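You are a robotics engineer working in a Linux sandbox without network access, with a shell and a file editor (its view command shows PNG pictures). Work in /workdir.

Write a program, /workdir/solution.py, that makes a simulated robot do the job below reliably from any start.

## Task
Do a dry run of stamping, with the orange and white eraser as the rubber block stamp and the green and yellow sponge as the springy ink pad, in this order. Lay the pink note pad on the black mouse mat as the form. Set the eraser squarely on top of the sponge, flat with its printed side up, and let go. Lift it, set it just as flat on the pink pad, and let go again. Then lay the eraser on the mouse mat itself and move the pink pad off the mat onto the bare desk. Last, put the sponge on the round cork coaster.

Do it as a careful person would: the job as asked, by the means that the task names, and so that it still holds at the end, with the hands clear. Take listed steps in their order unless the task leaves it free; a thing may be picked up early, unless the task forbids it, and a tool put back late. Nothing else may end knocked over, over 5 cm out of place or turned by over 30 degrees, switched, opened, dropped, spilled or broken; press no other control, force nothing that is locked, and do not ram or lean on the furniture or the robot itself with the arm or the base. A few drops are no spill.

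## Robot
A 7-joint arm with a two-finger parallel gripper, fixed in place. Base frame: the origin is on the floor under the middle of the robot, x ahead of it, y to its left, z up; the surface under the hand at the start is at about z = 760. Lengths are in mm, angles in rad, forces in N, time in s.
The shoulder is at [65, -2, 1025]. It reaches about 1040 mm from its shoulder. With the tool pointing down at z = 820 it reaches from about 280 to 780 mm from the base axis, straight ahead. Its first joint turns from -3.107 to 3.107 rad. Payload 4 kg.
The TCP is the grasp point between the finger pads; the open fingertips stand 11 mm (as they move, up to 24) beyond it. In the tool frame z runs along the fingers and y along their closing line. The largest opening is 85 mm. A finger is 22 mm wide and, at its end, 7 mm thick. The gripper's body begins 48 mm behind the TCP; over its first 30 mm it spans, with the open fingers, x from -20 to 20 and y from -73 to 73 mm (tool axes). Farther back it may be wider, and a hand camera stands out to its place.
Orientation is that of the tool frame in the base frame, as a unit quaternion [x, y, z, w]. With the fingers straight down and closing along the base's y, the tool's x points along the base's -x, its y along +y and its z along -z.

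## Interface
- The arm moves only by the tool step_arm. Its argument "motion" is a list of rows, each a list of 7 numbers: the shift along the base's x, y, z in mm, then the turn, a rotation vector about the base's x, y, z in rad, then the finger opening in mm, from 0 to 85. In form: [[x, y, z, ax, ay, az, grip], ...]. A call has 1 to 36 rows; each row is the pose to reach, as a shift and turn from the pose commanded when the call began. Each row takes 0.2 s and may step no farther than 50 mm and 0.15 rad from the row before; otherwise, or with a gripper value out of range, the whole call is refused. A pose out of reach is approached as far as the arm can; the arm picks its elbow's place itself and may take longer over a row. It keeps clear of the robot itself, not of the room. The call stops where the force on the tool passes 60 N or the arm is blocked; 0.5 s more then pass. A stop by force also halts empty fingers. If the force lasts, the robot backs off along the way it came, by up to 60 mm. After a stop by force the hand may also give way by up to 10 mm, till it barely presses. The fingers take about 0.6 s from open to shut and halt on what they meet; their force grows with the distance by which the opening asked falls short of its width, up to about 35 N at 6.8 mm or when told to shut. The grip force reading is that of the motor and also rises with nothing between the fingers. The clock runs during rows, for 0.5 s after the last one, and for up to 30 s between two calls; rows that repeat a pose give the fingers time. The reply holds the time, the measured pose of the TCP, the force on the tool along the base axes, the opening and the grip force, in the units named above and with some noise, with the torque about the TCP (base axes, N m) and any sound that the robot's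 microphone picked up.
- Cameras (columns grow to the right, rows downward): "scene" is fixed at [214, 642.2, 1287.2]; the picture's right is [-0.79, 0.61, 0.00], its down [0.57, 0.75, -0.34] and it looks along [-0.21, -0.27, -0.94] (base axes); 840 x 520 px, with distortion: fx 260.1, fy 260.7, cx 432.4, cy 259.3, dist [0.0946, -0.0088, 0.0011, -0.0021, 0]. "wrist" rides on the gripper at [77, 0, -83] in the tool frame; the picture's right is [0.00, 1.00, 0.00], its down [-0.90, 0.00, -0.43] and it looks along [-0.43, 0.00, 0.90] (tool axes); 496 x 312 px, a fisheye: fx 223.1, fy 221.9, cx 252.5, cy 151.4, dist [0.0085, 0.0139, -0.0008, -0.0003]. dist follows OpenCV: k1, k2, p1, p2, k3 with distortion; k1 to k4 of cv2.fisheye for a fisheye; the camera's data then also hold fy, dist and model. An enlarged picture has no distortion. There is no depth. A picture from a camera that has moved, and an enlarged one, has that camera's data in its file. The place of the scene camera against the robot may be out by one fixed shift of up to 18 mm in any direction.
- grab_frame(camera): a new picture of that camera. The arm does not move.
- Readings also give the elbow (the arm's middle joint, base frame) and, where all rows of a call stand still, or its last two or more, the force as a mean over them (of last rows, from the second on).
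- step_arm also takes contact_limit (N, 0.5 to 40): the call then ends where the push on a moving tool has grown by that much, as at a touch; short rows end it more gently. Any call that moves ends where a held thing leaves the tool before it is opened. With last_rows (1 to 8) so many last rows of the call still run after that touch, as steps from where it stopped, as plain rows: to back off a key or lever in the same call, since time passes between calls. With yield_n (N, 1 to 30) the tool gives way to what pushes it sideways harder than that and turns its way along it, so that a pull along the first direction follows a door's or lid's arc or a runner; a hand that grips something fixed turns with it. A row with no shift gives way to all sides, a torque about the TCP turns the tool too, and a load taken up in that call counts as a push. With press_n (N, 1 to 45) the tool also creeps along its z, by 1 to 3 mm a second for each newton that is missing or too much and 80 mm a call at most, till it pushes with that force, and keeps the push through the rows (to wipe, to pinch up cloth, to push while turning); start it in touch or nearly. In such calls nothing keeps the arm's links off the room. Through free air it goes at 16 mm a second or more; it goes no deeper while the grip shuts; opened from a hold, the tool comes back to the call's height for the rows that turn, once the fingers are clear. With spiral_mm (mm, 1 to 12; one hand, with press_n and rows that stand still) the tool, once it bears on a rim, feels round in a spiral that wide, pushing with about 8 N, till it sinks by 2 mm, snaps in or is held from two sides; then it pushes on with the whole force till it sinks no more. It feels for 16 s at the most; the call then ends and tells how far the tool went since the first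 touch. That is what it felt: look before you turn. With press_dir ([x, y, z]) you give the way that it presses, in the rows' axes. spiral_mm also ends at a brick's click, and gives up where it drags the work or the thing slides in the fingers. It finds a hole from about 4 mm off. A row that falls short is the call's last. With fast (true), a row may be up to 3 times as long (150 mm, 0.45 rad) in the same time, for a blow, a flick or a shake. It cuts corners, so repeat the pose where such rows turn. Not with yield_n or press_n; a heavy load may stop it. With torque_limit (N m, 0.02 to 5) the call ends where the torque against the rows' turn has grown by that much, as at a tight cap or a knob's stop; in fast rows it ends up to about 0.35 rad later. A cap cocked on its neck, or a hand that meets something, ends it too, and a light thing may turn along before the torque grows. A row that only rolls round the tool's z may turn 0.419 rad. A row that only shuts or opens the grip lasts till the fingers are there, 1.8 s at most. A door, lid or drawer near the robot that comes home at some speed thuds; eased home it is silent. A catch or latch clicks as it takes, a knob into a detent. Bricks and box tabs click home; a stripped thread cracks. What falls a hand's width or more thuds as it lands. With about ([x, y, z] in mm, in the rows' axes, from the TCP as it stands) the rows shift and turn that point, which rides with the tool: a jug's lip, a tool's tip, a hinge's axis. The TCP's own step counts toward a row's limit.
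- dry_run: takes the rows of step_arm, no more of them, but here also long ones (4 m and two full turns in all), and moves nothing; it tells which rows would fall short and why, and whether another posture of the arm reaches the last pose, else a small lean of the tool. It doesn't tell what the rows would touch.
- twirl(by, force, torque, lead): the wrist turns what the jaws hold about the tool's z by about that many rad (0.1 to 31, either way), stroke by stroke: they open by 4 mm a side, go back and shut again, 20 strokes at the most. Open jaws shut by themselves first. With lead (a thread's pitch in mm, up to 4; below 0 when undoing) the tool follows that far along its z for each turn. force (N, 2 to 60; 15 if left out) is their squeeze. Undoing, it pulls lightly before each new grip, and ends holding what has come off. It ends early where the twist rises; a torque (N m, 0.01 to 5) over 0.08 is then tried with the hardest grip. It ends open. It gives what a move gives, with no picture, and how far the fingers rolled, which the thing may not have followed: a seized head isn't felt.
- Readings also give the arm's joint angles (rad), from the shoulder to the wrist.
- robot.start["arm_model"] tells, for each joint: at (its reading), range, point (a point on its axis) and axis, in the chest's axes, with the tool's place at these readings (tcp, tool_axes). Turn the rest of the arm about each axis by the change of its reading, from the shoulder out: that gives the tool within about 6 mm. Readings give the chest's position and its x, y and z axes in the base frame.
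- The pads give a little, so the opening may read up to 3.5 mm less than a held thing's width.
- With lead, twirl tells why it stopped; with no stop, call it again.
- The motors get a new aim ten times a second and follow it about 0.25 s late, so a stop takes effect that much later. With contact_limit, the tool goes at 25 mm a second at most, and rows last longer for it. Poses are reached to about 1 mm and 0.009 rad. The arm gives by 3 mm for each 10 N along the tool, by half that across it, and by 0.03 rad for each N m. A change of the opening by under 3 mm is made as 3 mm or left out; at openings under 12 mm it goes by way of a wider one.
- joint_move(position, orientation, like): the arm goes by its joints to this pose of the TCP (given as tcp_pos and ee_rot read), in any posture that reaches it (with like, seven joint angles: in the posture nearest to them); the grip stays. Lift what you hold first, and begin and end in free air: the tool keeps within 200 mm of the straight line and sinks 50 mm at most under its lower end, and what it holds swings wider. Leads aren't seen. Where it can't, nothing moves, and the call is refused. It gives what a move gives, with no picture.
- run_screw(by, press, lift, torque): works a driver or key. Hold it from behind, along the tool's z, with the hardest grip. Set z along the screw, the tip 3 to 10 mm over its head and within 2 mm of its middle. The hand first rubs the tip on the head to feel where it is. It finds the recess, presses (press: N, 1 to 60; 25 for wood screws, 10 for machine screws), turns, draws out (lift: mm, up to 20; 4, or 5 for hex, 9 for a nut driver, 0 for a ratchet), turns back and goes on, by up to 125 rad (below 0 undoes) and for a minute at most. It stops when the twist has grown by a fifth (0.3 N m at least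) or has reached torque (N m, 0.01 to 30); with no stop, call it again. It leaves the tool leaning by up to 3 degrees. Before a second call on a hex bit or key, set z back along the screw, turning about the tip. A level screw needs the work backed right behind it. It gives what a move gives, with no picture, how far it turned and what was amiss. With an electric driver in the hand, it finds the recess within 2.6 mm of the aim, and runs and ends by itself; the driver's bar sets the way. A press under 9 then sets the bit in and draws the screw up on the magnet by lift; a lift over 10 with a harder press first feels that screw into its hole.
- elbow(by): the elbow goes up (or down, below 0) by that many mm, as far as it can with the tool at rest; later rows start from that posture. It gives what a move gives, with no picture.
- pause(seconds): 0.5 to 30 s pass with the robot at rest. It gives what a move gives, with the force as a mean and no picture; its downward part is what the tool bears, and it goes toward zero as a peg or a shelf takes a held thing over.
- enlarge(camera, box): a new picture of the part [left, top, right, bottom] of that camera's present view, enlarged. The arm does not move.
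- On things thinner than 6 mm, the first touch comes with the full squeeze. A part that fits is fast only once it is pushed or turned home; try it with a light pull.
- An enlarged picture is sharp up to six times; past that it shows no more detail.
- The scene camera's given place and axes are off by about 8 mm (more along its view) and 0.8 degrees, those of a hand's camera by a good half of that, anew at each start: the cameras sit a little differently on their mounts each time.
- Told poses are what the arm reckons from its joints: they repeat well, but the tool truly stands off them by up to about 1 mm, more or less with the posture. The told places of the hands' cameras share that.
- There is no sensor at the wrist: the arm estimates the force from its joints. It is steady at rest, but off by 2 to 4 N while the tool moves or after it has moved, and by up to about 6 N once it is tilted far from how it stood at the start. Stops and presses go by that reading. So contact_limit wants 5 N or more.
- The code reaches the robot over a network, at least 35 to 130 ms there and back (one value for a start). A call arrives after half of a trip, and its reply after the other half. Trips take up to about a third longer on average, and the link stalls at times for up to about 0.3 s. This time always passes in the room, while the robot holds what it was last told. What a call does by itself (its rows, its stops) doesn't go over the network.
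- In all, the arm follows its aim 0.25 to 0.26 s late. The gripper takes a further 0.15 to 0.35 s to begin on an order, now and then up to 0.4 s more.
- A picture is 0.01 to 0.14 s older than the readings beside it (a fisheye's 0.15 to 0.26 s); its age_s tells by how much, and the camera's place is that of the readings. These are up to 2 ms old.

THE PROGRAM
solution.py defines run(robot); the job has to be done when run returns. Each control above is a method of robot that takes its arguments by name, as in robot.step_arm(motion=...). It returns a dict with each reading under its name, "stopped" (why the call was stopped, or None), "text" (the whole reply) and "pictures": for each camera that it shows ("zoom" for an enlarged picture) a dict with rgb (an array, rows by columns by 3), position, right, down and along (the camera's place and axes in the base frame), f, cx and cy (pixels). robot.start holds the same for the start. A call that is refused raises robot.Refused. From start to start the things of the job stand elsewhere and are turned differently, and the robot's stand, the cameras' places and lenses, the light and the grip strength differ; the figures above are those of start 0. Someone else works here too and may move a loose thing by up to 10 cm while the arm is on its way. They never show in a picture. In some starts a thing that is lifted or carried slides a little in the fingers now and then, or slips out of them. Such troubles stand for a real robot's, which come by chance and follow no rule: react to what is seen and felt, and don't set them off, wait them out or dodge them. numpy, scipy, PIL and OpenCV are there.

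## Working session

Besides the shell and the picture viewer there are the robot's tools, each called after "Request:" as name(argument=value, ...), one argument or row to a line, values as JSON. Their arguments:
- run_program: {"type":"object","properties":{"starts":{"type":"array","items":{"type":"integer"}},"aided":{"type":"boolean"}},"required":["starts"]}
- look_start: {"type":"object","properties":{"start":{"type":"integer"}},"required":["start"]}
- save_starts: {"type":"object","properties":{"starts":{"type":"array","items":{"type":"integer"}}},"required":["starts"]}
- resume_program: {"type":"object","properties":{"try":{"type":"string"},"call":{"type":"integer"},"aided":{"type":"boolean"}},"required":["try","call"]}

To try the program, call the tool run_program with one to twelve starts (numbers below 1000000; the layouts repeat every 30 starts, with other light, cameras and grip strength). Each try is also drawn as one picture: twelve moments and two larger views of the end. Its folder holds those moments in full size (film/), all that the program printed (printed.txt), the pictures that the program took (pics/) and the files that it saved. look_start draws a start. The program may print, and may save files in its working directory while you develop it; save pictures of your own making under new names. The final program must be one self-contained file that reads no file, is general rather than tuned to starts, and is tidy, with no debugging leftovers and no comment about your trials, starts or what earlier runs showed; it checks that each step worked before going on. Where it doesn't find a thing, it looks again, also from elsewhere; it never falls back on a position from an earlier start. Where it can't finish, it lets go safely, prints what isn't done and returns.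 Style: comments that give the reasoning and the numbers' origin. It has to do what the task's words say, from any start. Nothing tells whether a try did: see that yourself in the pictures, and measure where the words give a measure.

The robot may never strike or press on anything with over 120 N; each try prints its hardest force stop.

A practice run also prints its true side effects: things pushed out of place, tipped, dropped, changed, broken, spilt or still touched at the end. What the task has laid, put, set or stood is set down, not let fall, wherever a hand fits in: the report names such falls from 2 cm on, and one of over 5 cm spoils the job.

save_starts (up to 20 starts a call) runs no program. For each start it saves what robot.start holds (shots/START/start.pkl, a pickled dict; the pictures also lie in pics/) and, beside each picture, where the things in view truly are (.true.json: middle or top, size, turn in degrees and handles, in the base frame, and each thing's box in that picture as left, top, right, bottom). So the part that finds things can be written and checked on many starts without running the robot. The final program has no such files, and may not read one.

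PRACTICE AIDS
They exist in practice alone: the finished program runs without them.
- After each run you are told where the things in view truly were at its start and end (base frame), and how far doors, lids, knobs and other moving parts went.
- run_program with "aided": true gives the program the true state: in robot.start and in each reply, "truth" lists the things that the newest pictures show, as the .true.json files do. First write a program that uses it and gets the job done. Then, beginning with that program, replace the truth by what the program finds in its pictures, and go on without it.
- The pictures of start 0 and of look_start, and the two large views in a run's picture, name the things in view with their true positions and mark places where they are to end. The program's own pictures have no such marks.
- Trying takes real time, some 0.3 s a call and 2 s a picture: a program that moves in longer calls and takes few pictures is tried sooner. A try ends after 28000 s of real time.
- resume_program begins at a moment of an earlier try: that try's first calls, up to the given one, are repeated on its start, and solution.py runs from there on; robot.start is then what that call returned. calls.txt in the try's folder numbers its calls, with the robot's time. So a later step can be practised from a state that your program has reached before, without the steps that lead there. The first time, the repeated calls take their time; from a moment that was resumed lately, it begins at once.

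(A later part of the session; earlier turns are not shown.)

```bash
cd /workdir; ls; ls dev runs; wc -l dev/main.py; sed -n 1,420p dev/main.py
```

```text
dev
pics
runs
shots
solution.py
start0
dev:
aided1.py
armlib.py
build.py
col.py
ed.py
lg.sh
m0.png
m1.png
m2.png
m3.png
m4.png
main.py
maps.py
mont.py
mounts.pkl
shim.py
sm.py
summ.py
summ2.py
t1.py
t10.py
t2.py
t3.py
t4.py
t5.py
t6.py
t7.py
t8.py
t9.py
v.png
v2.png
vis.py

runs:
003_start0
004_start10
005_start2
006_start1
006_start19
006_start20
006_start22
006_start5
006_start9
007_start2
007_start9
008_start1
008_start11
008_start13
008_start16
008_start17
008_start19
008_start22
008_start25
008_start4
008_start6
009_start17
009_start2
009_start9
010_start17
010_start2
010_start9
011_start16
011_start17
011_start20
011_start22
011_start9
012_start13
012_start20
012_start22
012_start5
1088 dev/main.py
"""A dry run of stamping: pad to mat, eraser to sponge, pad and mat, pad to desk, sponge to coaster.

Everything is found through the hand camera, which is first calibrated on the note pad. The pictures
are gathered in a height map of the desk, and grips, places and routes are chosen on that map. Each
step is looked at afterwards and done again if it did not come off.

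Lengths are in mm and angles in rad, in the robot's base frame unless a comment says otherwise.
"""
from collections import namedtuple

import cv2
import numpy as np
from scipy import ndimage, sparse
from scipy.optimize import least_squares
from scipy.spatial.transform import Rotation


class Mishap(Exception):
    """Something went wrong that another attempt may put right."""


# ------------------------------------------------------------------------------------- geometry

UP = np.array([0.0, 0.0, 1.0])
QUARTER = np.pi / 2


def wrap(angle, period=2 * np.pi):
    return (angle + period / 2) % period - period / 2


def spin(yaw):
    return Rotation.from_rotvec(yaw * UP).as_matrix()


def grid(*axes):
    return np.stack(np.meshgrid(*axes, indexing="ij"), -1).astype(float)


def disc(diameter):
    return cv2.getStructuringElement(cv2.MORPH_ELLIPSE, (int(diameter) | 1,) * 2)


def morph(mask, operation, diameter):
    return cv2.morphologyEx(mask.astype(np.uint8), operation, disc(diameter)) > 0


class Pose(namedtuple("Pose", "pos axes")):
    """A place, and axes as the columns of a matrix."""

    def apply(self, points):
        return self.pos + points @ self.axes.T

    def local(self, points):
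        return (points - self.pos) @ self.axes

    def then(self, other):
        return Pose(self.apply(other.pos), self.axes @ other.axes)

    def inverse(self):
        return Pose(self.local(np.zeros(3)), self.axes.T)

    def shifted(self, by):
        return Pose(self.pos + by, self.axes)

    def distance(self, other):
        return np.linalg.norm((self.pos - other.pos)[:2])

    @property
    def yaw(self):
        return np.arctan2(self.axes[1, 0], self.axes[0, 0])


# --------------------------------------------------------------------------------------- seeing

# Parts of the hand camera's 496 x 312 picture to enlarge: all of it, what lies ahead of the fingers,
# what lies about them, and the very middle.
WIDE, AHEAD, CLOSE, NARROW = [0, 0, 496, 312], [70, 0, 435, 190], [115, 15, 390, 290], [160, 60, 345, 245]


class View:
    """An enlarged, hence undistorted, picture of the hand camera."""

    def __init__(self, picture, mount):
        self.rgb = picture["rgb"].astype(np.float32)
        self.f, self.centre = picture["f"], np.array([picture["cx"], picture["cy"]])
        self.told = Pose(np.array(picture["position"]),
                         np.column_stack([picture[axis] for axis in ("right", "down", "along")]))
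        self.correct(mount)
        self.r, self.g, self.b = cv2.split(cv2.GaussianBlur(self.rgb, (0, 0), 1.0) + 2)
        # Log ratios of the colours change little with shadow and exposure.
        self.red, self.blue = np.log(self.r / self.g), np.log(self.b / self.g)
        # The desk top is the brightest yellowish thing about, so it gives the scale of brightness.
        self.clipped = self.r > 252
        self.yellowish = (((self.red > 0.05) | self.clipped) & (self.red < 0.45)
                          & (self.blue < -0.3) & (self.blue > -0.75))
        self.light = self.g / np.percentile(self.g[self.yellowish] if self.yellowish.any() else self.g, 95)

    def correct(self, mount):
        """Allow for how the camera truly sits: a shift and a rotation vector in its own axes."""
        self.camera = self.told.then(Pose(mount[:3], Rotation.from_rotvec(mount[3:]).as_matrix()))

    def project(self, points):
        ahead = self.camera.local(points)
        return ahead[..., :2] / np.maximum(ahead[..., 2:], 1.0) * self.f + self.centre

    def rays(self, pixels):
        return np.column_stack([(pixels - self.centre) / self.f, np.ones(len(pixels))]) @ self.camera.axes.T

    def onto(self, pixels, z):
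        """The points at height z that these pixels show."""
        rays = self.rays(pixels)
        return self.camera.pos + rays * (z - self.camera.pos[2]) / np.minimum(rays[:, 2:], -1e-3)

    def sample(self, image, points):
        """The image's values at a 2-d array of points; 0 outside the picture."""
        at = self.project(points).astype(np.float32)
        return cv2.remap(image.astype(np.float32), at[..., 0], at[..., 1], cv2.INTER_LINEAR)

    def grain(self, point):
        """The size of a pixel at that point."""
        return np.linalg.norm(point - self.camera.pos) / self.f


# Colours as (red, blue) log ratios: desk and cork (0.25, -0.5), floor (0.1, -0.1), pad (0.3, 0.05),
# sleeve (0.6, -1), sponge (-0.35, -0.3). The mat has a fifth of the desk's brightness.
def wooden(view):
    return view.yellowish & (view.light > 0.35)


def black(view):
    return view.light < 0.35


def orange(view):
    # The glossy sleeve mirrors white and purple light, but stays redder than wood or pad.
    return (((view.red > 0.39) & (view.red < 1.1) & (view.blue < np.minimum(2 * view.red - 1, 0.15)) & (view.g > 14))
            | (view.clipped & (view.red > 0.28) & (view.blue < -0.5)))


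def green(view):
    return (view.red < -0.13) & (view.red > -0.9) & (view.blue < -0.13)


def pink(view):
    # Glare washes the paper out; differences of the colours survive that better than their ratios.
    # Among dark things it is overexposed, and is then told from desk and floor by its blue alone.
    red, blue = view.r - view.g, view.b - view.g
    return (((red + blue > np.minimum(26, 0.28 * view.g)) & (blue > -0.25 * red) & (blue < 0.9 * red)
             & (view.red < 0.65) & (view.g > 35)) | (view.clipped & (blue > -1)))


class Thing:
    """A flat thing. Its pose is the middle of its underside, with x along its length.

    It is known by the coloured part of its top: `face` is the size of that, `shift` its place along
    x and `corner` the radius of its corners. `squeeze` is how far below its width the fingers are
    asked to shut, and `lean` the lean of the tool that suits it best.
    """

    def __init__(self, name, size, colour, face=None, shift=0.0, corner=0.0, squeeze=7.0, lean=0.0):
        self.name, self.size, self.colour = name, np.array(size, float), colour
        self.squeeze, self.lean, self.height = squeeze, lean, size[2]
        self.face = np.array(face or size[:2], float)
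        self.middle = np.array([shift, 0, self.height])
        self.sole = grid(*(np.linspace(-side / 2, side / 2, 7) for side in size[:2]), [0]).reshape(-1, 3)
        # Sixteen points on the straight part of each edge of the face, and their outward normals.
        self.normals = np.repeat([[1.0, 0, 0], [-1, 0, 0], [0, 1, 0], [0, -1, 0]], 16, axis=0)
        half = np.r_[self.face / 2, 0]
        along = np.cross(UP, self.normals) * np.tile(np.linspace(-1, 1, 16), 4)[:, None]
        self.rim = self.middle + self.normals * half + along * (half - corner - 2)


# The sizes are those measured on the things. The fingers reach their full force 7 mm under a rigid
# thing's width; the sponge holds with about 7 N when squashed by a third. Upright fingers hold a thin
# thing with the whole width of their tips; the coaster is so far off that the sponge's have to lean.
PAD = Thing("note pad", (76, 76, 10), pink)
ERASER = Thing("eraser", (62, 22, 12), orange, face=(38, 22.4), shift=-11)
SPONGE = Thing("sponge", (96, 66, 32), green, face=(94.6, 65), corner=7, squeeze=22, lean=0.61)
MAT = Thing("mouse mat", (320, 274, 3), black, corner=20)
COASTER = Thing("coaster", (100, 100, 6), wooden)
DESK = Thing("bare desk", (0, 0, 0), wooden)

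# `fit` is the share of the rim at which an edge was seen; `edges` are those pixels, for all the rim.
Sighting = namedtuple("Sighting", "pose fit edges seen")


def find_edges(view, thing, pose, colour, reach):
    """Across each rim point, the innermost strong edge within `reach` that has the colour inside.

    An edge farther out would be the foot of a side or a shadow.
    """
    pixel = view.grain(pose.pos)
    steps = np.arange(-reach - 4 * pixel, reach + 4 * pixel, pixel / 3)
    lines = pose.apply(thing.rim[:, None] + steps[:, None] * thing.normals[:, None])
    slope = ndimage.gaussian_filter1d(view.sample(view.rgb, lines), 2.5, axis=1, order=1, mode="nearest")
    slope = np.linalg.norm(slope, axis=2)
    inside = np.roll(view.sample(colour, lines), 9, axis=1) > 0.5       # three pixels farther in
    peaks = (inside & (slope >= np.roll(slope, 1, 1)) & (slope > np.roll(slope, -1, 1))
             & (np.abs(steps) < reach + pixel) & (slope > 0.6))
    strength = np.where(peaks, slope, 0)
    first = (strength > 0.5 * strength.max(1, keepdims=True)).argmax(1)
    return view.project(lines[np.arange(len(first)), first]), peaks.any(1)


def misfit(view, thing, pose, edges):
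    """How far outside the rim each edge pixel lies, in the plane of the face."""
    eye, rays = pose.local(view.camera.pos), view.rays(edges) @ pose.axes
    hits = eye + rays * (thing.height - eye[2]) / rays[:, 2:]
    return ((hits - thing.rim) * thing.normals).sum(1)


def track(view, thing, guess, height_doubt=2.0):
    """Fit the level face to the picture's edges, from a guess that is a few mm off at most."""
    doubt, colour = np.array([20, 20, height_doubt, 0.3]), thing.colour(view)

    def posed(x):
        return Pose(guess.pos + x[:3] * doubt[:3], spin(guess.yaw + x[3] * doubt[3]))

    def residuals(x):
        off = misfit(view, thing, posed(x), edges)[seen]
        return np.r_[off / np.sqrt(1 + 4 * np.abs(off) / reach), 0.4 * x]      # stray edges count less

    x = np.zeros(4)
    for reach in (1.5 + 0.06 * thing.face[1], 0.8 + 0.03 * thing.face[1], 1.2):
        edges, seen = find_edges(view, thing, posed(x), colour, reach)
        x = least_squares(residuals, x, method="lm").x
    pose = posed(x)
    seen &= np.abs(misfit(view, thing, pose, edges)) < 0.4 + view.grain(pose.pos)
    # The colour has to fill the face and to end at its rim; a patch of lit keys does neither.
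    inner, outer = view.sample(colour, pose.apply(np.array([
        thing.middle + 0.6 * (thing.rim - thing.middle), thing.rim + (4 + thing.height / 2) * thing.normals])))
    return Sighting(pose, seen.mean() * (inner.mean() > 0.5 > outer.mean()), edges, seen)


def guesses(view, thing, level):
    """Poses to fit from, for each patch of the thing's colour, if it lay at height `level`."""
    patches = morph(thing.colour(view), cv2.MORPH_OPEN, 3).astype(np.uint8)
    for outline in cv2.findContours(patches, cv2.RETR_EXTERNAL, cv2.CHAIN_APPROX_SIMPLE)[0]:
        if cv2.contourArea(outline) < 25:
            continue
        points = view.onto(outline[:, 0].astype(float), level + thing.height)
        middle, sides, degrees = cv2.minAreaRect(points[:, :2].astype(np.float32))
        yaw = np.radians(degrees) + QUARTER * (sides[1] > sides[0])
        missing = thing.face - sorted(sides, reverse=True)
        if (np.abs(missing) > 0.55 * thing.face).any():
            continue
        patch = Pose(np.r_[middle, level + thing.height], spin(yaw))
        if thing is ERASER:
            # Its x points to the white end, which is much bluer than anything that it may lie on.
            beyond = grid([1, -1], np.linspace(23, 36, 9), [0, 0])[:, :, 0]
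            beyond[..., 0], beyond[..., 1] = beyond[..., 0] * beyond[..., 1], 0
            white = view.sample(view.b * (view.red < 0.22) * (view.blue > -0.3), patch.apply(beyond)).mean(1)
            patch = Pose(patch.pos, spin(yaw + np.pi * white.argmax()))
        # A patch of the wrong size is partly hidden or takes in a side: one of its corners is true.
        for x, y, _ in grid(*([-m / 2, m / 2] if abs(m) > 5 else [0] for m in missing), [0]).reshape(-1, 3):
            yield Pose(patch.apply(np.array([x, y, 0]) - thing.middle), patch.axes)


def best_sighting(view, thing, poses, height_doubt=2.0):
    """The best fit from these poses, or None if not even two sides' worth of edge is there."""
    sightings = [track(view, thing, pose, height_doubt) for pose in poses]
    return max((s for s in sightings if s.fit > 0.45), key=lambda s: s.fit, default=None)


def confirms(view, thing, pose):
    """Whether a partly hidden thing is where it should be: a piece of an edge each way will do."""
    sighting = track(view, thing, pose, height_doubt=4)
    return sighting.pose.distance(pose) < 6 and sighting.seen.reshape(2, -1).sum(1).min() >= 4


def shows_print(view, pose):
    """Whether the top of the sleeve bears letters: strokes under 6 mm wide, a quarter darker than it."""
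    top = grid(np.arange(-16, 16, 0.3), np.arange(-8, 8, 0.3), [0])[:, :, 0] + ERASER.middle
    red = np.log(view.sample(cv2.GaussianBlur(view.rgb[..., 0], (0, 0), 0.7), pose.apply(top)) + 5)
    return np.percentile(cv2.morphologyEx(red, cv2.MORPH_BLACKHAT, disc(6 / 0.3)), 92) > 0.08


def solve_mount(views, sightings, level=None):
    """Find how the camera sits on the hand from views of the note pad, and the desk's height with it.

    Returns the mount, the pad's pose and the rms misfit. The mount is off by some 5 mm and 0.01 rad.
    """
    doubt = np.array([5, 5, 5, 0.01, 0.01, 0.01])
    first = sightings[0].pose

    def residuals(x):
        parts = [x[:6], [0 if level is None else 10 * (x[8] - level)]]
        for view, sighting in zip(views, sightings):
            view.correct(x[:6] * doubt)
            alike = wrap(x[9] - sighting.pose.yaw, QUARTER)         # the pad is square
            pose = Pose(x[6:9], spin(sighting.pose.yaw + alike))
            parts.append(misfit(view, PAD, pose, sighting.edges)[sighting.seen] / 2)
        return np.concatenate(parts)

    fit = least_squares(residuals, np.r_[np.zeros(6), first.pos, first.yaw], x_scale="jac")
    return fit.x[:6] * doubt, Pose(fit.x[6:9], spin(fit.x[9])), 2 * np.sqrt(np.mean(fit.fun[7:] ** 2))


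def front_edge(view, pad):
    """A frame on the desk's front edge, with y inward: the longest border of wood this side of the pad."""
    wood = morph(wooden(view), cv2.MORPH_OPEN, 3)
    border = np.argwhere(wood & ~morph(wood, cv2.MORPH_ERODE, 3))[:, ::-1].astype(float)
    points = view.onto(border, pad.pos[2]) - pad.pos
    points = points[np.linalg.norm(points, axis=1) < 500]
    inward = [spin(azimuth(pad.pos) + turn)[:, 0] for turn in np.arange(-1.1, 1.1, 0.008)]
    depths = np.arange(-300, 0, 3.0)
    votes = np.array([np.histogram(points @ normal, depths)[0] for normal in inward])
    which, row = np.unravel_index(votes.argmax(), votes.shape)
    line = points[np.abs(points @ inward[which] - depths[row] - 1.5) < 4]
    if len(line) < 100:
        raise Mishap("the desk's front edge is not to be seen")
    along = np.linalg.svd(line - line.mean(0), full_matrices=False)[2][0]
    along *= np.sign(np.cross(UP, along) @ inward[which])
    foot = line.mean(0) - along * (line.mean(0) @ along)
    return Pose(pad.pos + foot, spin(np.arctan2(along[1], along[0])))


# ------------------------------------------------------------------------------------- the desk

class Desk:
    """A map of the desk top, and where the things of the job were last seen."""

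    CELL = 2.0
    CORNER = np.array([-800.0, -100.0])     # of the map, in the frame of the front edge
    # What is not seen to be bare is taken to be as high as what stands there: the keyboard (32) on
    # the desk, the mouse (44) on the mat, the computer beyond the mat. Narrow marks are cables.
    ON_DESK, ON_MAT, BEYOND_MAT, CABLE = 33.0, 45.0, 450.0, 7.0
    # The monitor's screen hangs over the desk from this depth and height on; from BACK on lie its
    # foot, cables and other clutter, where the hand has no business.
    SCREEN_DEPTH, SCREEN_HEIGHT, BACK = 345.0, 165.0, 420.0

    def __init__(self, frame):
        self.frame, self.level = frame, frame.pos[2]
        self.local = grid(np.arange(self.CORNER[0], 800, self.CELL),
                          np.arange(self.CORNER[1], 500, self.CELL), [0])[:, :, 0]
        self.points, self.depth = frame.apply(self.local), self.local[..., 1]
        self.bare_wood, self.bare_mat = np.zeros(self.depth.shape, bool), np.ones(self.depth.shape, bool)
        self.poses = {}

    def cells(self, points):
        index = np.rint((self.frame.local(points)[..., :2] - self.CORNER) / self.CELL).astype(int)
        return tuple(np.moveaxis(np.clip(index, 0, np.array(self.depth.shape) - 1), -1, 0))

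    def cover(self, thing, margin=0.0, pose=None):
        """The cells under a thing."""
        offset = np.abs((pose or self.poses[thing]).local(self.points)[..., :2])
        if thing is COASTER:
            return np.linalg.norm(offset, axis=-1) <= thing.size[0] / 2 + margin
        return (offset <= thing.size[:2] / 2 + margin).all(-1)

    def hidden(self, view, things):
        """The cells that these things keep the camera from seeing."""
        mask = np.zeros(self.depth.shape, np.uint8)
        for thing, pose in things.items():
            corners = pose.apply(np.vstack([thing.sole, thing.sole + thing.height * UP]))
            shade = self.cells(view.onto(view.project(corners), self.level + MAT.height))
            cv2.fillConvexPoly(mask, cv2.convexHull(np.column_stack(shade[::-1]).astype(np.int32)), 1)
        return morph(mask, cv2.MORPH_DILATE, 10 / self.CELL)

    def beyond_mat(self):
        """How far each cell lies past the end of the mat that is away from the keyboard's side."""
        middle = self.frame.local(self.poses[MAT].pos)[0]
        return np.sign(middle) * (self.local[..., 0] - middle) - MAT.size[0] / 2

    def heights(self, without=()):
        """The height of each cell over the desk top; 0 also in front of the desk."""
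        mat = self.cover(MAT)
        unknown = ~np.where(mat, self.bare_mat, self.bare_wood) & (self.depth > 0)
        heights = self.CABLE * morph(unknown, cv2.MORPH_OPEN, 5 / self.CELL)
        solid = np.select([mat, self.beyond_mat() > 0], [self.ON_MAT, self.BEYOND_MAT], self.ON_DESK)
        heights = np.where(morph(unknown, cv2.MORPH_OPEN, 22 / self.CELL), solid, heights)
        return np.maximum(heights, self.known_heights(without)).astype(np.float32)

    def known_heights(self, without):
        """Those of the mat and the things of the job alone."""
        return np.max([self.cover(thing) * (pose.pos[2] + thing.height - self.level)
                       for thing, pose in self.poses.items() if thing not in without], axis=0)

    def note(self, thing, pose):
        """A thing that lies low has nothing else under it."""
        self.poses[thing] = pose
        if pose.pos[2] < self.level + MAT.height + 1:
            under = self.cover(thing, 3)
            self.bare_wood |= under
            self.bare_mat |= under

    def see_wood(self, view):
        """A cell is bare once any picture has shown wood there; others may have had it hidden."""
        near = np.linalg.norm(self.points - view.camera.pos, axis=-1) < 2.2 * view.f     # pixels under 2.2 mm
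        self.bare_wood |= near & (view.sample(wooden(view), self.points) > 0.5)

    def see_things(self, view, held=None):
        """Note which of the three loose things the picture shows, and return them."""
        seen = []
        for thing in (SPONGE, PAD, ERASER):     # the eraser last: it may lie on the others
            if thing is held:
                continue
            others = (thing, held, ERASER)
            heights, ground = self.heights(without=others), self.known_heights(without=others)
            poses = []
            # A guess holds good if it lies at the height of what the map has under it. Where the map
            # is not sure that it is bare, the thing may as well lie on what is known to be there.
            for level in (0, MAT.height + PAD.height, self.ON_DESK):
                for pose in guesses(view, thing, self.level + level):
                    under = self.cells(pose.apply(thing.sole * 0.6))
                    floors = [np.median(heights[under]), np.median(ground[under])]
                    poses += [pose.shifted((floor - level) * UP) for floor in set(floors) if abs(floor - level) < 5]
            poses = [pose for pose in poses if -30 < self.frame.local(pose.pos)[1] < self.BACK]
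            sighting, old = best_sighting(view, thing, poses, height_doubt=0), self.poses.get(thing)
            # A partial view is less exact, so it only confirms the old pose where it can.
            if old and not (sighting and sighting.fit > 0.7) and confirms(view, thing, old):
                seen.append(thing)
            elif sighting:
                self.note(thing, sighting.pose)
                seen.append(thing)
        return seen

    def find_mat(self, view):
        """Roughly, as the black rectangle of its size that is best framed by wood."""
```

```bash
cd /workdir; sed -n 420,760p dev/main.py
```

```text
        """Roughly, as the black rectangle of its size that is best framed by wood."""
        dark, wood = (view.sample(colour(view), self.points)[::2, ::2] for colour in (black, wooden))
        offsets = grid(*[np.arange(-220, 221, 2 * self.CELL)] * 2, [0])[:, :, 0]
        best = (0.6, None)      # a mat in full view scores about 1.7
        for turn in np.arange(-0.4, 0.41, 0.05):
            outside = (np.abs(offsets @ spin(turn))[..., :2] - MAT.size[:2] / 2).max(-1)
            inside, border = (mask / mask.sum() for mask in (outside < 0, np.abs(outside - 7) < 7))
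            score = (cv2.filter2D(dark - 2 * wood, -1, inside, borderType=cv2.BORDER_CONSTANT)
                     + cv2.filter2D(wood, -1, border, borderType=cv2.BORDER_CONSTANT))
            if score.max() > best[0]:
                middle = self.points[::2, ::2][np.unravel_index(score.argmax(), score.shape)]
                best = (score.max(), Pose(middle, spin(self.frame.yaw + turn)))
        return best[1]

    def see_mat(self, view):
        """Map what stands on the mat, besides the things of the job.

        The mouse is as black as the cloth, but bluer, and it has an outline where the cloth is even.
        """
        points, grain = self.points + MAT.height * UP, view.grain(self.poses[MAT].pos)
        smooth = cv2.GaussianBlur(view.rgb, (0, 0), 2 / grain) + 2
        blue = view.sample(np.log(smooth[..., 2] / smooth[..., 1]), points)
        slope = view.sample(np.hypot(*np.gradient(np.log(view.g + 6))), points)
        things = {thing: pose for thing, pose in self.poses.items() if thing is not MAT}
        cloth = self.cover(MAT, -8) & ~self.hidden(view, things)
        bluish = cloth & (blue > np.median(blue[cloth]) + 0.1)
        # White is the maker's print on the cloth, unless it is a glint beside a wide bluish patch.
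        white = view.sample((view.light > 0.4) & (np.abs(view.red) < 0.25) & (view.blue < 0), points) > 0.1
        glints = morph(morph(bluish & ~white, cv2.MORPH_OPEN, 20 / self.CELL), cv2.MORPH_DILATE, 36 / self.CELL)
        cloth &= ~morph(white & ~glints, cv2.MORPH_DILATE, 10 / self.CELL)
        edges = cloth & (slope > 4 * np.median(slope[cloth]))
        # Coloured light makes the cloth bluer too, but without edges.
        odd = edges | (cloth & bluish & morph(edges, cv2.MORPH_DILATE, 16 / self.CELL))
        odd = ndimage.binary_fill_holes(morph(odd, cv2.MORPH_CLOSE, 14 / self.CELL))
        # The outline has gaps; the hull of a thick patch and the edges round it closes them.
        cores, count = ndimage.label(morph(odd, cv2.MORPH_OPEN, 28 / self.CELL))
        hulls = np.zeros(odd.shape, np.uint8)
        for core in range(1, count + 1):
            body = odd & morph(cores == core, cv2.MORPH_DILATE, 30 / self.CELL)
            cv2.fillConvexPoly(hulls, cv2.convexHull(np.argwhere(body)[:, ::-1].astype(np.int32)), 1)
        # The last 6 mm of a rounded black thing fade into the cloth.
        self.bare_mat = ~odd & ~morph(hulls, cv2.MORPH_DILATE, 12 / self.CELL)

    def see_coaster(self, view):
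        """Whether the picture shows the coaster, or a strip of it where it was seen last; notes its place.

        Cork has the desk's colour, but is several times as speckled.
        """
        brightness = np.log(view.rgb[..., 1] + 8)
        speckle = np.abs(cv2.GaussianBlur(brightness, (0, 0), 0.8) - cv2.GaussianBlur(brightness, (0, 0), 2.5))
        speckle = cv2.medianBlur(np.clip(4000 * speckle, 0, 255).astype(np.uint8), 11)
        # Small dark spots belong to the cork. Cables and the edges of things would look speckled too.
        spots = ndimage.label(~wooden(view), np.ones((3, 3)))[0]
        wood = morph((spots == 0) | (np.bincount(spots.ravel()) < 60)[spots], cv2.MORPH_ERODE, 9)
        if not wood.any():
            return False
        cork = speckle > 2.2 * np.percentile(speckle[wood], 30) + 8
        evidence = view.sample(wood * np.where(cork, 1, -1), self.points + COASTER.height * UP)
        kernel = disc(COASTER.size[0] / self.CELL).astype(np.float32)
        # The score is the share of the disc that shows cork, less the share that shows plain wood.
        score = np.where(self.depth < self.BACK, cv2.filter2D(evidence, -1, kernel / kernel.sum()), -1)
        best = Pose(self.points[np.unravel_index(score.argmax(), score.shape)], self.frame.axes)
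        old = self.poses.get(COASTER)
        before = score[self.cells(old.pos)] if old else 0
        # A partial view fits many places, so it only counts against the old one where it is far better.
        if score.max() > 0.9 or score.max() > max(before, 0) + (0.35 if old else 0.5):
            self.note(COASTER, best)
            return True
        return before > 0.01

    def places(self, thing, support):
        """The poses in which a thing may be set on a support."""
        base = self.free_spot(thing, support) if support in (MAT, DESK) else self.poses[support]
        # Any turn suits the round coaster; elsewhere the sides are set parallel, on the sponge lengthwise.
        step = np.pi / 12 if support is COASTER else QUARTER if PAD in (thing, support) else np.pi
        return [base.then(Pose(support.height * UP, spin(turn))) for turn in np.arange(0, 6.2, step)]

    def free_spot(self, thing, support):
        """The nearest spot on the mat or the bare desk with room for a thing and the fingers."""
        free = (np.abs(self.heights(without=(thing,)) - support.height) < 1) & (self.depth > -3)
        # The hand needs more room than the fingers beside the computer and under the monitor.
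        free &= (self.beyond_mat() < -30) & (self.depth < 300)
        if support is DESK:
            free &= ~self.cover(MAT, 15)
        room = ndimage.distance_transform_edt(free) * self.CELL
        footprint = (100, 76) if thing is PAD else (62, 50)     # with the open fingers
        room = ndimage.minimum_filter(room, (np.array(footprint) // self.CELL).astype(int) | 1)
        if room.max() == 0:
            raise Mishap(f"there is no room on the {support.name}")
        score = np.minimum(room, 15) - 0.01 * np.linalg.norm(self.points - self.poses[thing].pos, axis=-1)
        score[room == 0] = -np.inf
        return Pose(self.points[np.unravel_index(score.argmax(), score.shape)], self.frame.axes)

    def rests_on(self, thing, support):
        """Whether a thing was last seen where the task wants it."""
        pose = self.poses[thing]
        if support is DESK:
            return pose.pos[2] < self.level + 1 and not (self.cover(thing, 3) & self.cover(MAT)).any()
        base = self.poses[support]
        if abs(pose.pos[2] - base.pos[2] - support.height) > 4:
            return False
        if support is MAT:
            return not (self.cover(thing) & ~self.cover(MAT)).any()
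        # "Squarely": in the middle, and lengthwise along the sponge.
        askew = support is SPONGE and abs(wrap(pose.yaw - base.yaw, np.pi)) > 0.15
        return pose.distance(base) < (20 if support is COASTER else 10) and not askew

    def route(self, thing, outline, start, goal, turn):
        """Points 10 mm apart along the way on which a thing would come to least harm if it slipped out.

        That way keeps over level, low ground, off the front edge and away from the monitor at the back.
        """
        heights, depth, points = (a[::2, ::2] for a in (np.minimum(self.heights(without=(thing,)), 60), self.depth, self.points))
        cell = 2 * self.CELL
        swept = np.vstack([outline @ spin(start.yaw - self.frame.yaw + t).T for t in np.linspace(0, turn, 9)])
        kernel = np.zeros((41, 41), np.uint8)
        cv2.fillConvexPoly(kernel, cv2.convexHull(np.rint(swept[:, 1::-1] / cell + 20).astype(np.int32)), 1)
        top = cv2.dilate(heights, cv2.dilate(kernel, disc(16 / cell)))
        bottom = cv2.erode(heights, disc(thing.size[0] / 2 / cell))
        cost = (1 + (top - bottom) / 3 + top / 20 + 15 * (top > 40) + np.maximum(depth - 180, 0) / 10
                + np.maximum(50 - depth, 0) ** 2 / 150).ravel()
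        index = np.arange(cost.size).reshape(heights.shape)
        pairs = [(index[1:], index[:-1], 1), (index[:, 1:], index[:, :-1], 1),
                 (index[1:, 1:], index[:-1, :-1], 2 ** 0.5), (index[1:, :-1], index[:-1, 1:], 2 ** 0.5)]
        graph = sum(sparse.csr_matrix((length * (cost[a] + cost[b]).ravel(), (a.ravel(), b.ravel())), (cost.size,) * 2)
                    for a, b, length in pairs)
        first, last = (index[tuple(i // 2 for i in self.cells(pose.pos))] for pose in (start, goal))
        toward_goal = sparse.csgraph.dijkstra(graph, directed=False, indices=last, return_predecessors=True)[1]
        nodes = [first]
        while nodes[-1] != last:
            nodes.append(toward_goal[nodes[-1]])
        path = ndimage.gaussian_filter1d(points.reshape(-1, 3)[nodes], 2, axis=0, mode="nearest")
        path = np.vstack([start.pos, path[2:-2], goal.pos])[:, :2]
        run = np.r_[0, np.cumsum(np.linalg.norm(np.diff(path, axis=0), axis=1))]
        marks = np.linspace(0, run[-1], int(run[-1] / 10) + 2)
        return np.column_stack([np.interp(marks, run, axis) for axis in path.T] + [np.full(len(marks), self.level)])


# -------------------------------------------------------------------------------------- the arm

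# From the robot's description.
SHOULDER = np.array([60.0, 0.0, 1025.0])
UPPER_ARM, FOREARM = 421.0, 314.0
WRIST = 309.0                               # from the wrist's middle to the TCP
REACH = 720.0                               # from the shoulder to the wrist; 735 with a straight elbow
CAMERA = np.array([77.0, 0.0, -83.0])       # in the tool frame
LOOK_DOWN = 0.445                           # the lean at which the camera looks straight down
WIDEST = 85.0
DESK_LEVEL = 760.0                          # roughly; it is measured before anything is picked up


def azimuth(point):
    return np.arctan2(point[1] - SHOULDER[1], point[0] - SHOULDER[0])


def tool_axes(yaw, lean):
    """The fingers close level; the camera's side faces `yaw`, and the fingers lean toward it."""
    c, s = np.cos(lean), np.sin(lean)
    return spin(yaw) @ np.array([[c, 0, s], [0, -1, 0], [s, 0, -c]])


def lean_of(tool):
    return np.arctan2(tool.axes[2, 0], -tool.axes[2, 2])


def facing(tool):
    """How far the camera's side is turned from straight outward: about the last joint's angle."""
    return wrap(tool.yaw - azimuth(tool.pos))


def stretch(tool):
    return np.linalg.norm(tool.apply(-WRIST * UP) - SHOULDER)


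def bend(tool):
    """How far the wrist is bent down from the forearm's line, and how far aside, with the elbow up.

    It must not be straightened and bent back up: the last joints would wind themselves to their limits.
    """
    wrist, length = tool.apply(-WRIST * UP), stretch(tool)
    cosine = (length ** 2 + FOREARM ** 2 - UPPER_ARM ** 2) / (2 * length * FOREARM)
    forearm = np.arccos((SHOULDER - wrist)[2] / length) - np.arccos(min(cosine, 1))     # from straight down
    out, aside, up = tool.axes[:, 2] @ spin(azimuth(wrist))
    return forearm - np.arctan2(out, -up), np.arcsin(aside)


def eased(tool, least=0.3):
    """The pose with as much less lean as it takes to keep the wrist bent down."""
    while bend(tool)[0] < least and lean_of(tool) > 0.02:
        tool = Pose(tool.pos, tool_axes(tool.yaw, lean_of(tool) - 0.02))
    return tool


def fingertip(opening):
    """How far the fingertips stand beyond the TCP: they swing on links of 57 mm, 24 beyond at most."""
    return 24 - 57.15 + np.sqrt(57.15 ** 2 - (opening / 2 - 5.5) ** 2)


def hand_outline(opening):
    """Points on the hand, in the tool frame."""
    tip, y = fingertip(opening), opening / 2
    parts = [grid([-11, 0, 11], [y, y + 7], [tip, tip - 18]),           # finger
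             grid([-14, 0, 14], [y, y + 14, y + 27], [tip - 37]),       # knuckle
             grid([-20, 20], [0, 35, 73], [-48]),                       # body
             grid([-45, 95], [0, 45], [-83]),                           # camera
             grid([-45, 45], [0, 45], [-200, -WRIST])]                  # wrist
    half = np.vstack([part.reshape(-1, 3) for part in parts])
    return np.vstack([half, half * [1, -1, 1]])


class Grip:
    """A way to hold a thing; `tool` is the tool's pose in the thing's frame."""

    def __init__(self, thing, quarters, lean):
        self.thing, self.width = thing, thing.size[1 - quarters % 2]
        self.opening, self.shut = min(self.width + 16, WIDEST), self.width - thing.squeeze
        # The fingers reach as far down the sides as they can without touching what lies under them.
        # The sponge is high enough to leave more, since it gives and its fingers shut farther.
        tip, spare = fingertip(self.width if thing is not SPONGE else self.shut), 5 if thing is SPONGE else 1.3
        axes = tool_axes(quarters * QUARTER, lean)
        pos = -axes[:, 2] * (tip - thing.height / 2)
        pos[2] = spare + tip * np.cos(lean) + 11 * np.sin(lean)
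        self.tool = Pose(pos, axes)
        self.cost = 10 * abs(lean - thing.lean) + (self.width - thing.size[1]) / 8

    def outline(self, opening):
        """Points on the hand and the thing, in the thing's frame."""
        return np.vstack([self.tool.apply(hand_outline(opening)), self.thing.sole])


def swing(grip, start, goal):
    """The turn that takes a held thing from one pose to another within the last joint's range."""
    first, last = start.then(grip.tool), goal.then(grip.tool)
    return facing(last) - facing(first) + wrap(azimuth(last.pos) - azimuth(first.pos))


def turning(path, start, turn):
    """Level poses along a path, turning evenly."""
    return [Pose(pos, spin(start.yaw + part)) for pos, part in zip(path, np.linspace(0, turn, len(path)))]


class Arm:
    """Moves of the tool, given as poses whose closing line is level."""

    def __init__(self, robot):
        self.robot, self.opening = robot, WIDEST
        self.read(robot.start)

    def read(self, reply):
        self.tool = Pose(np.array(reply["tcp_pos"]), Rotation.from_quat(reply["ee_rot"]).as_matrix())
        self.width, self.force = reply["grip_width"], reply["grip_force"]
        joints = reply["joint angles"]
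        self.swivel, self.roll = joints[2], joints[4] + joints[6]       # of the elbow, and of the hand

    def rows(self, poses, speed):
        """Tool poses 0.2 s apart. The yaw goes the way round that keeps the last joint in its range."""
        keys = np.array([[*p.pos, facing(p), lean_of(p)] for p in [self.tool, *poses]])
        keys[0, 3] = self.roll + wrap(keys[0, 3] - self.roll)
        keys[:, 3] += np.unwrap([azimuth(key) for key in keys])
        steps = np.diff(keys, axis=0)
        time = np.r_[0, np.cumsum(np.maximum(np.linalg.norm(steps[:, :3], axis=1) / (0.2 * speed),
                                             np.linalg.norm(steps[:, 3:], axis=1) / 0.13) + 1e-6)]
        ticks = np.linspace(0, time[-1], int(time[-1]) + 2)[1:]
        rows = np.column_stack([np.interp(ticks, time, column) for column in keys.T])
        return [Pose(row[:3], tool_axes(*row[3:])) for row in rows]

    def move(self, *poses, speed=200.0, feel=False):
        """Go through these poses. With `feel`, stop at a touch, and return whether there was one."""
        rows = self.rows(poses, speed)
        rows.append(rows[-1])       # lets the arm settle before a picture
        for first in range(0, len(rows), 36):
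            motion = [[*(row.pos - self.tool.pos).tolist(),
                       *Rotation.from_matrix(row.axes @ self.tool.axes.T).as_rotvec().tolist(), float(self.opening)]
                      for row in rows[first:first + 36]]
            # 6 N is just clear of the force estimate's drift.
            reply = self.robot.step_arm(motion=motion, **({"contact_limit": 6} if feel else {}))
            self.read(reply)
            if reply["stopped"]:
                if feel:
                    return True
                raise Mishap(reply["stopped"])
        if np.linalg.norm(self.tool.pos - poses[-1].pos) > 8:
            raise Mishap("the arm fell short of its aim")
        return False

    def glide(self, tool):
        """Go to a pose through free air with an empty hand, wrist bent and elbow up."""
        if abs(self.swivel) > 0.6:
            self.read(self.robot.elbow(by=200))
        least = min(0.3, bend(self.tool)[0], bend(tool)[0])
        self.move(*[eased(row, least) for row in self.rows([tool], 200)[:-1]], tool)

    def fingers(self, opening):
        self.opening = opening
        self.read(self.robot.step_arm(motion=[[0, 0, 0, 0, 0, 0, float(opening)]]))

    def holds(self, grip):
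        """Empty fingers go all the way and report no force; the sponge leaves them 2 mm short."""
        return self.force > 2 and grip.shut + 0.5 < self.width < grip.width + 3

    def withdraw(self, distance):
        """Back out along the tool's axis, the one way in which the hand sweeps no new room."""
        self.move(self.tool.shifted(-distance * self.tool.axes[:, 2]), speed=120)

    def look(self, box, mount):
        return View(self.robot.enlarge(camera="wrist", box=box)["pictures"]["zoom"], mount)


def viewpoint(target, height, yaw, lean=LOOK_DOWN):
    """The tool pose from which the camera looks at a point from `height` above it."""
    axes = tool_axes(yaw, lean)
    camera = target + height * (UP - np.tan(lean - LOOK_DOWN) * spin(yaw)[:, 0])
    return Pose(camera - axes @ CAMERA, axes)


# -------------------------------------------------------------------------------------- the job

STEPS = [(PAD, MAT), (ERASER, SPONGE), (ERASER, PAD), (ERASER, MAT), (PAD, DESK), (SPONGE, COASTER)]
ATTEMPTS = 7
LEANS = (0, 0.25, LOOK_DOWN, 0.61, 0.75, 0.9)
TRAVEL = 95.0       # height of the TCP over the desk with an empty hand: the fingers clear the mouse
CLEARANCE = 14.0    # under a carried thing: room for it to slide and tilt, yet no fall to speak of
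SHORT = 130.0       # from this far off, a carried thing does not yet hide its place


class Job:
    def __init__(self, robot):
        self.arm, self.refused = Arm(robot), robot.Refused
        self.mount, self.desk = np.zeros(6), None
        self.grip = self.source = None      # while something is held: how, and where it came from

    # ---- looking

    def look(self, box=CLOSE):
        """Take a picture and enter it in the map; returns it with the things that it shows."""
        view = self.arm.look(box, self.mount)
        if not self.grip:
            self.desk.see_wood(view)
        return view, self.desk.see_things(view, self.grip and self.grip.thing)

    def travel(self, tool):
```

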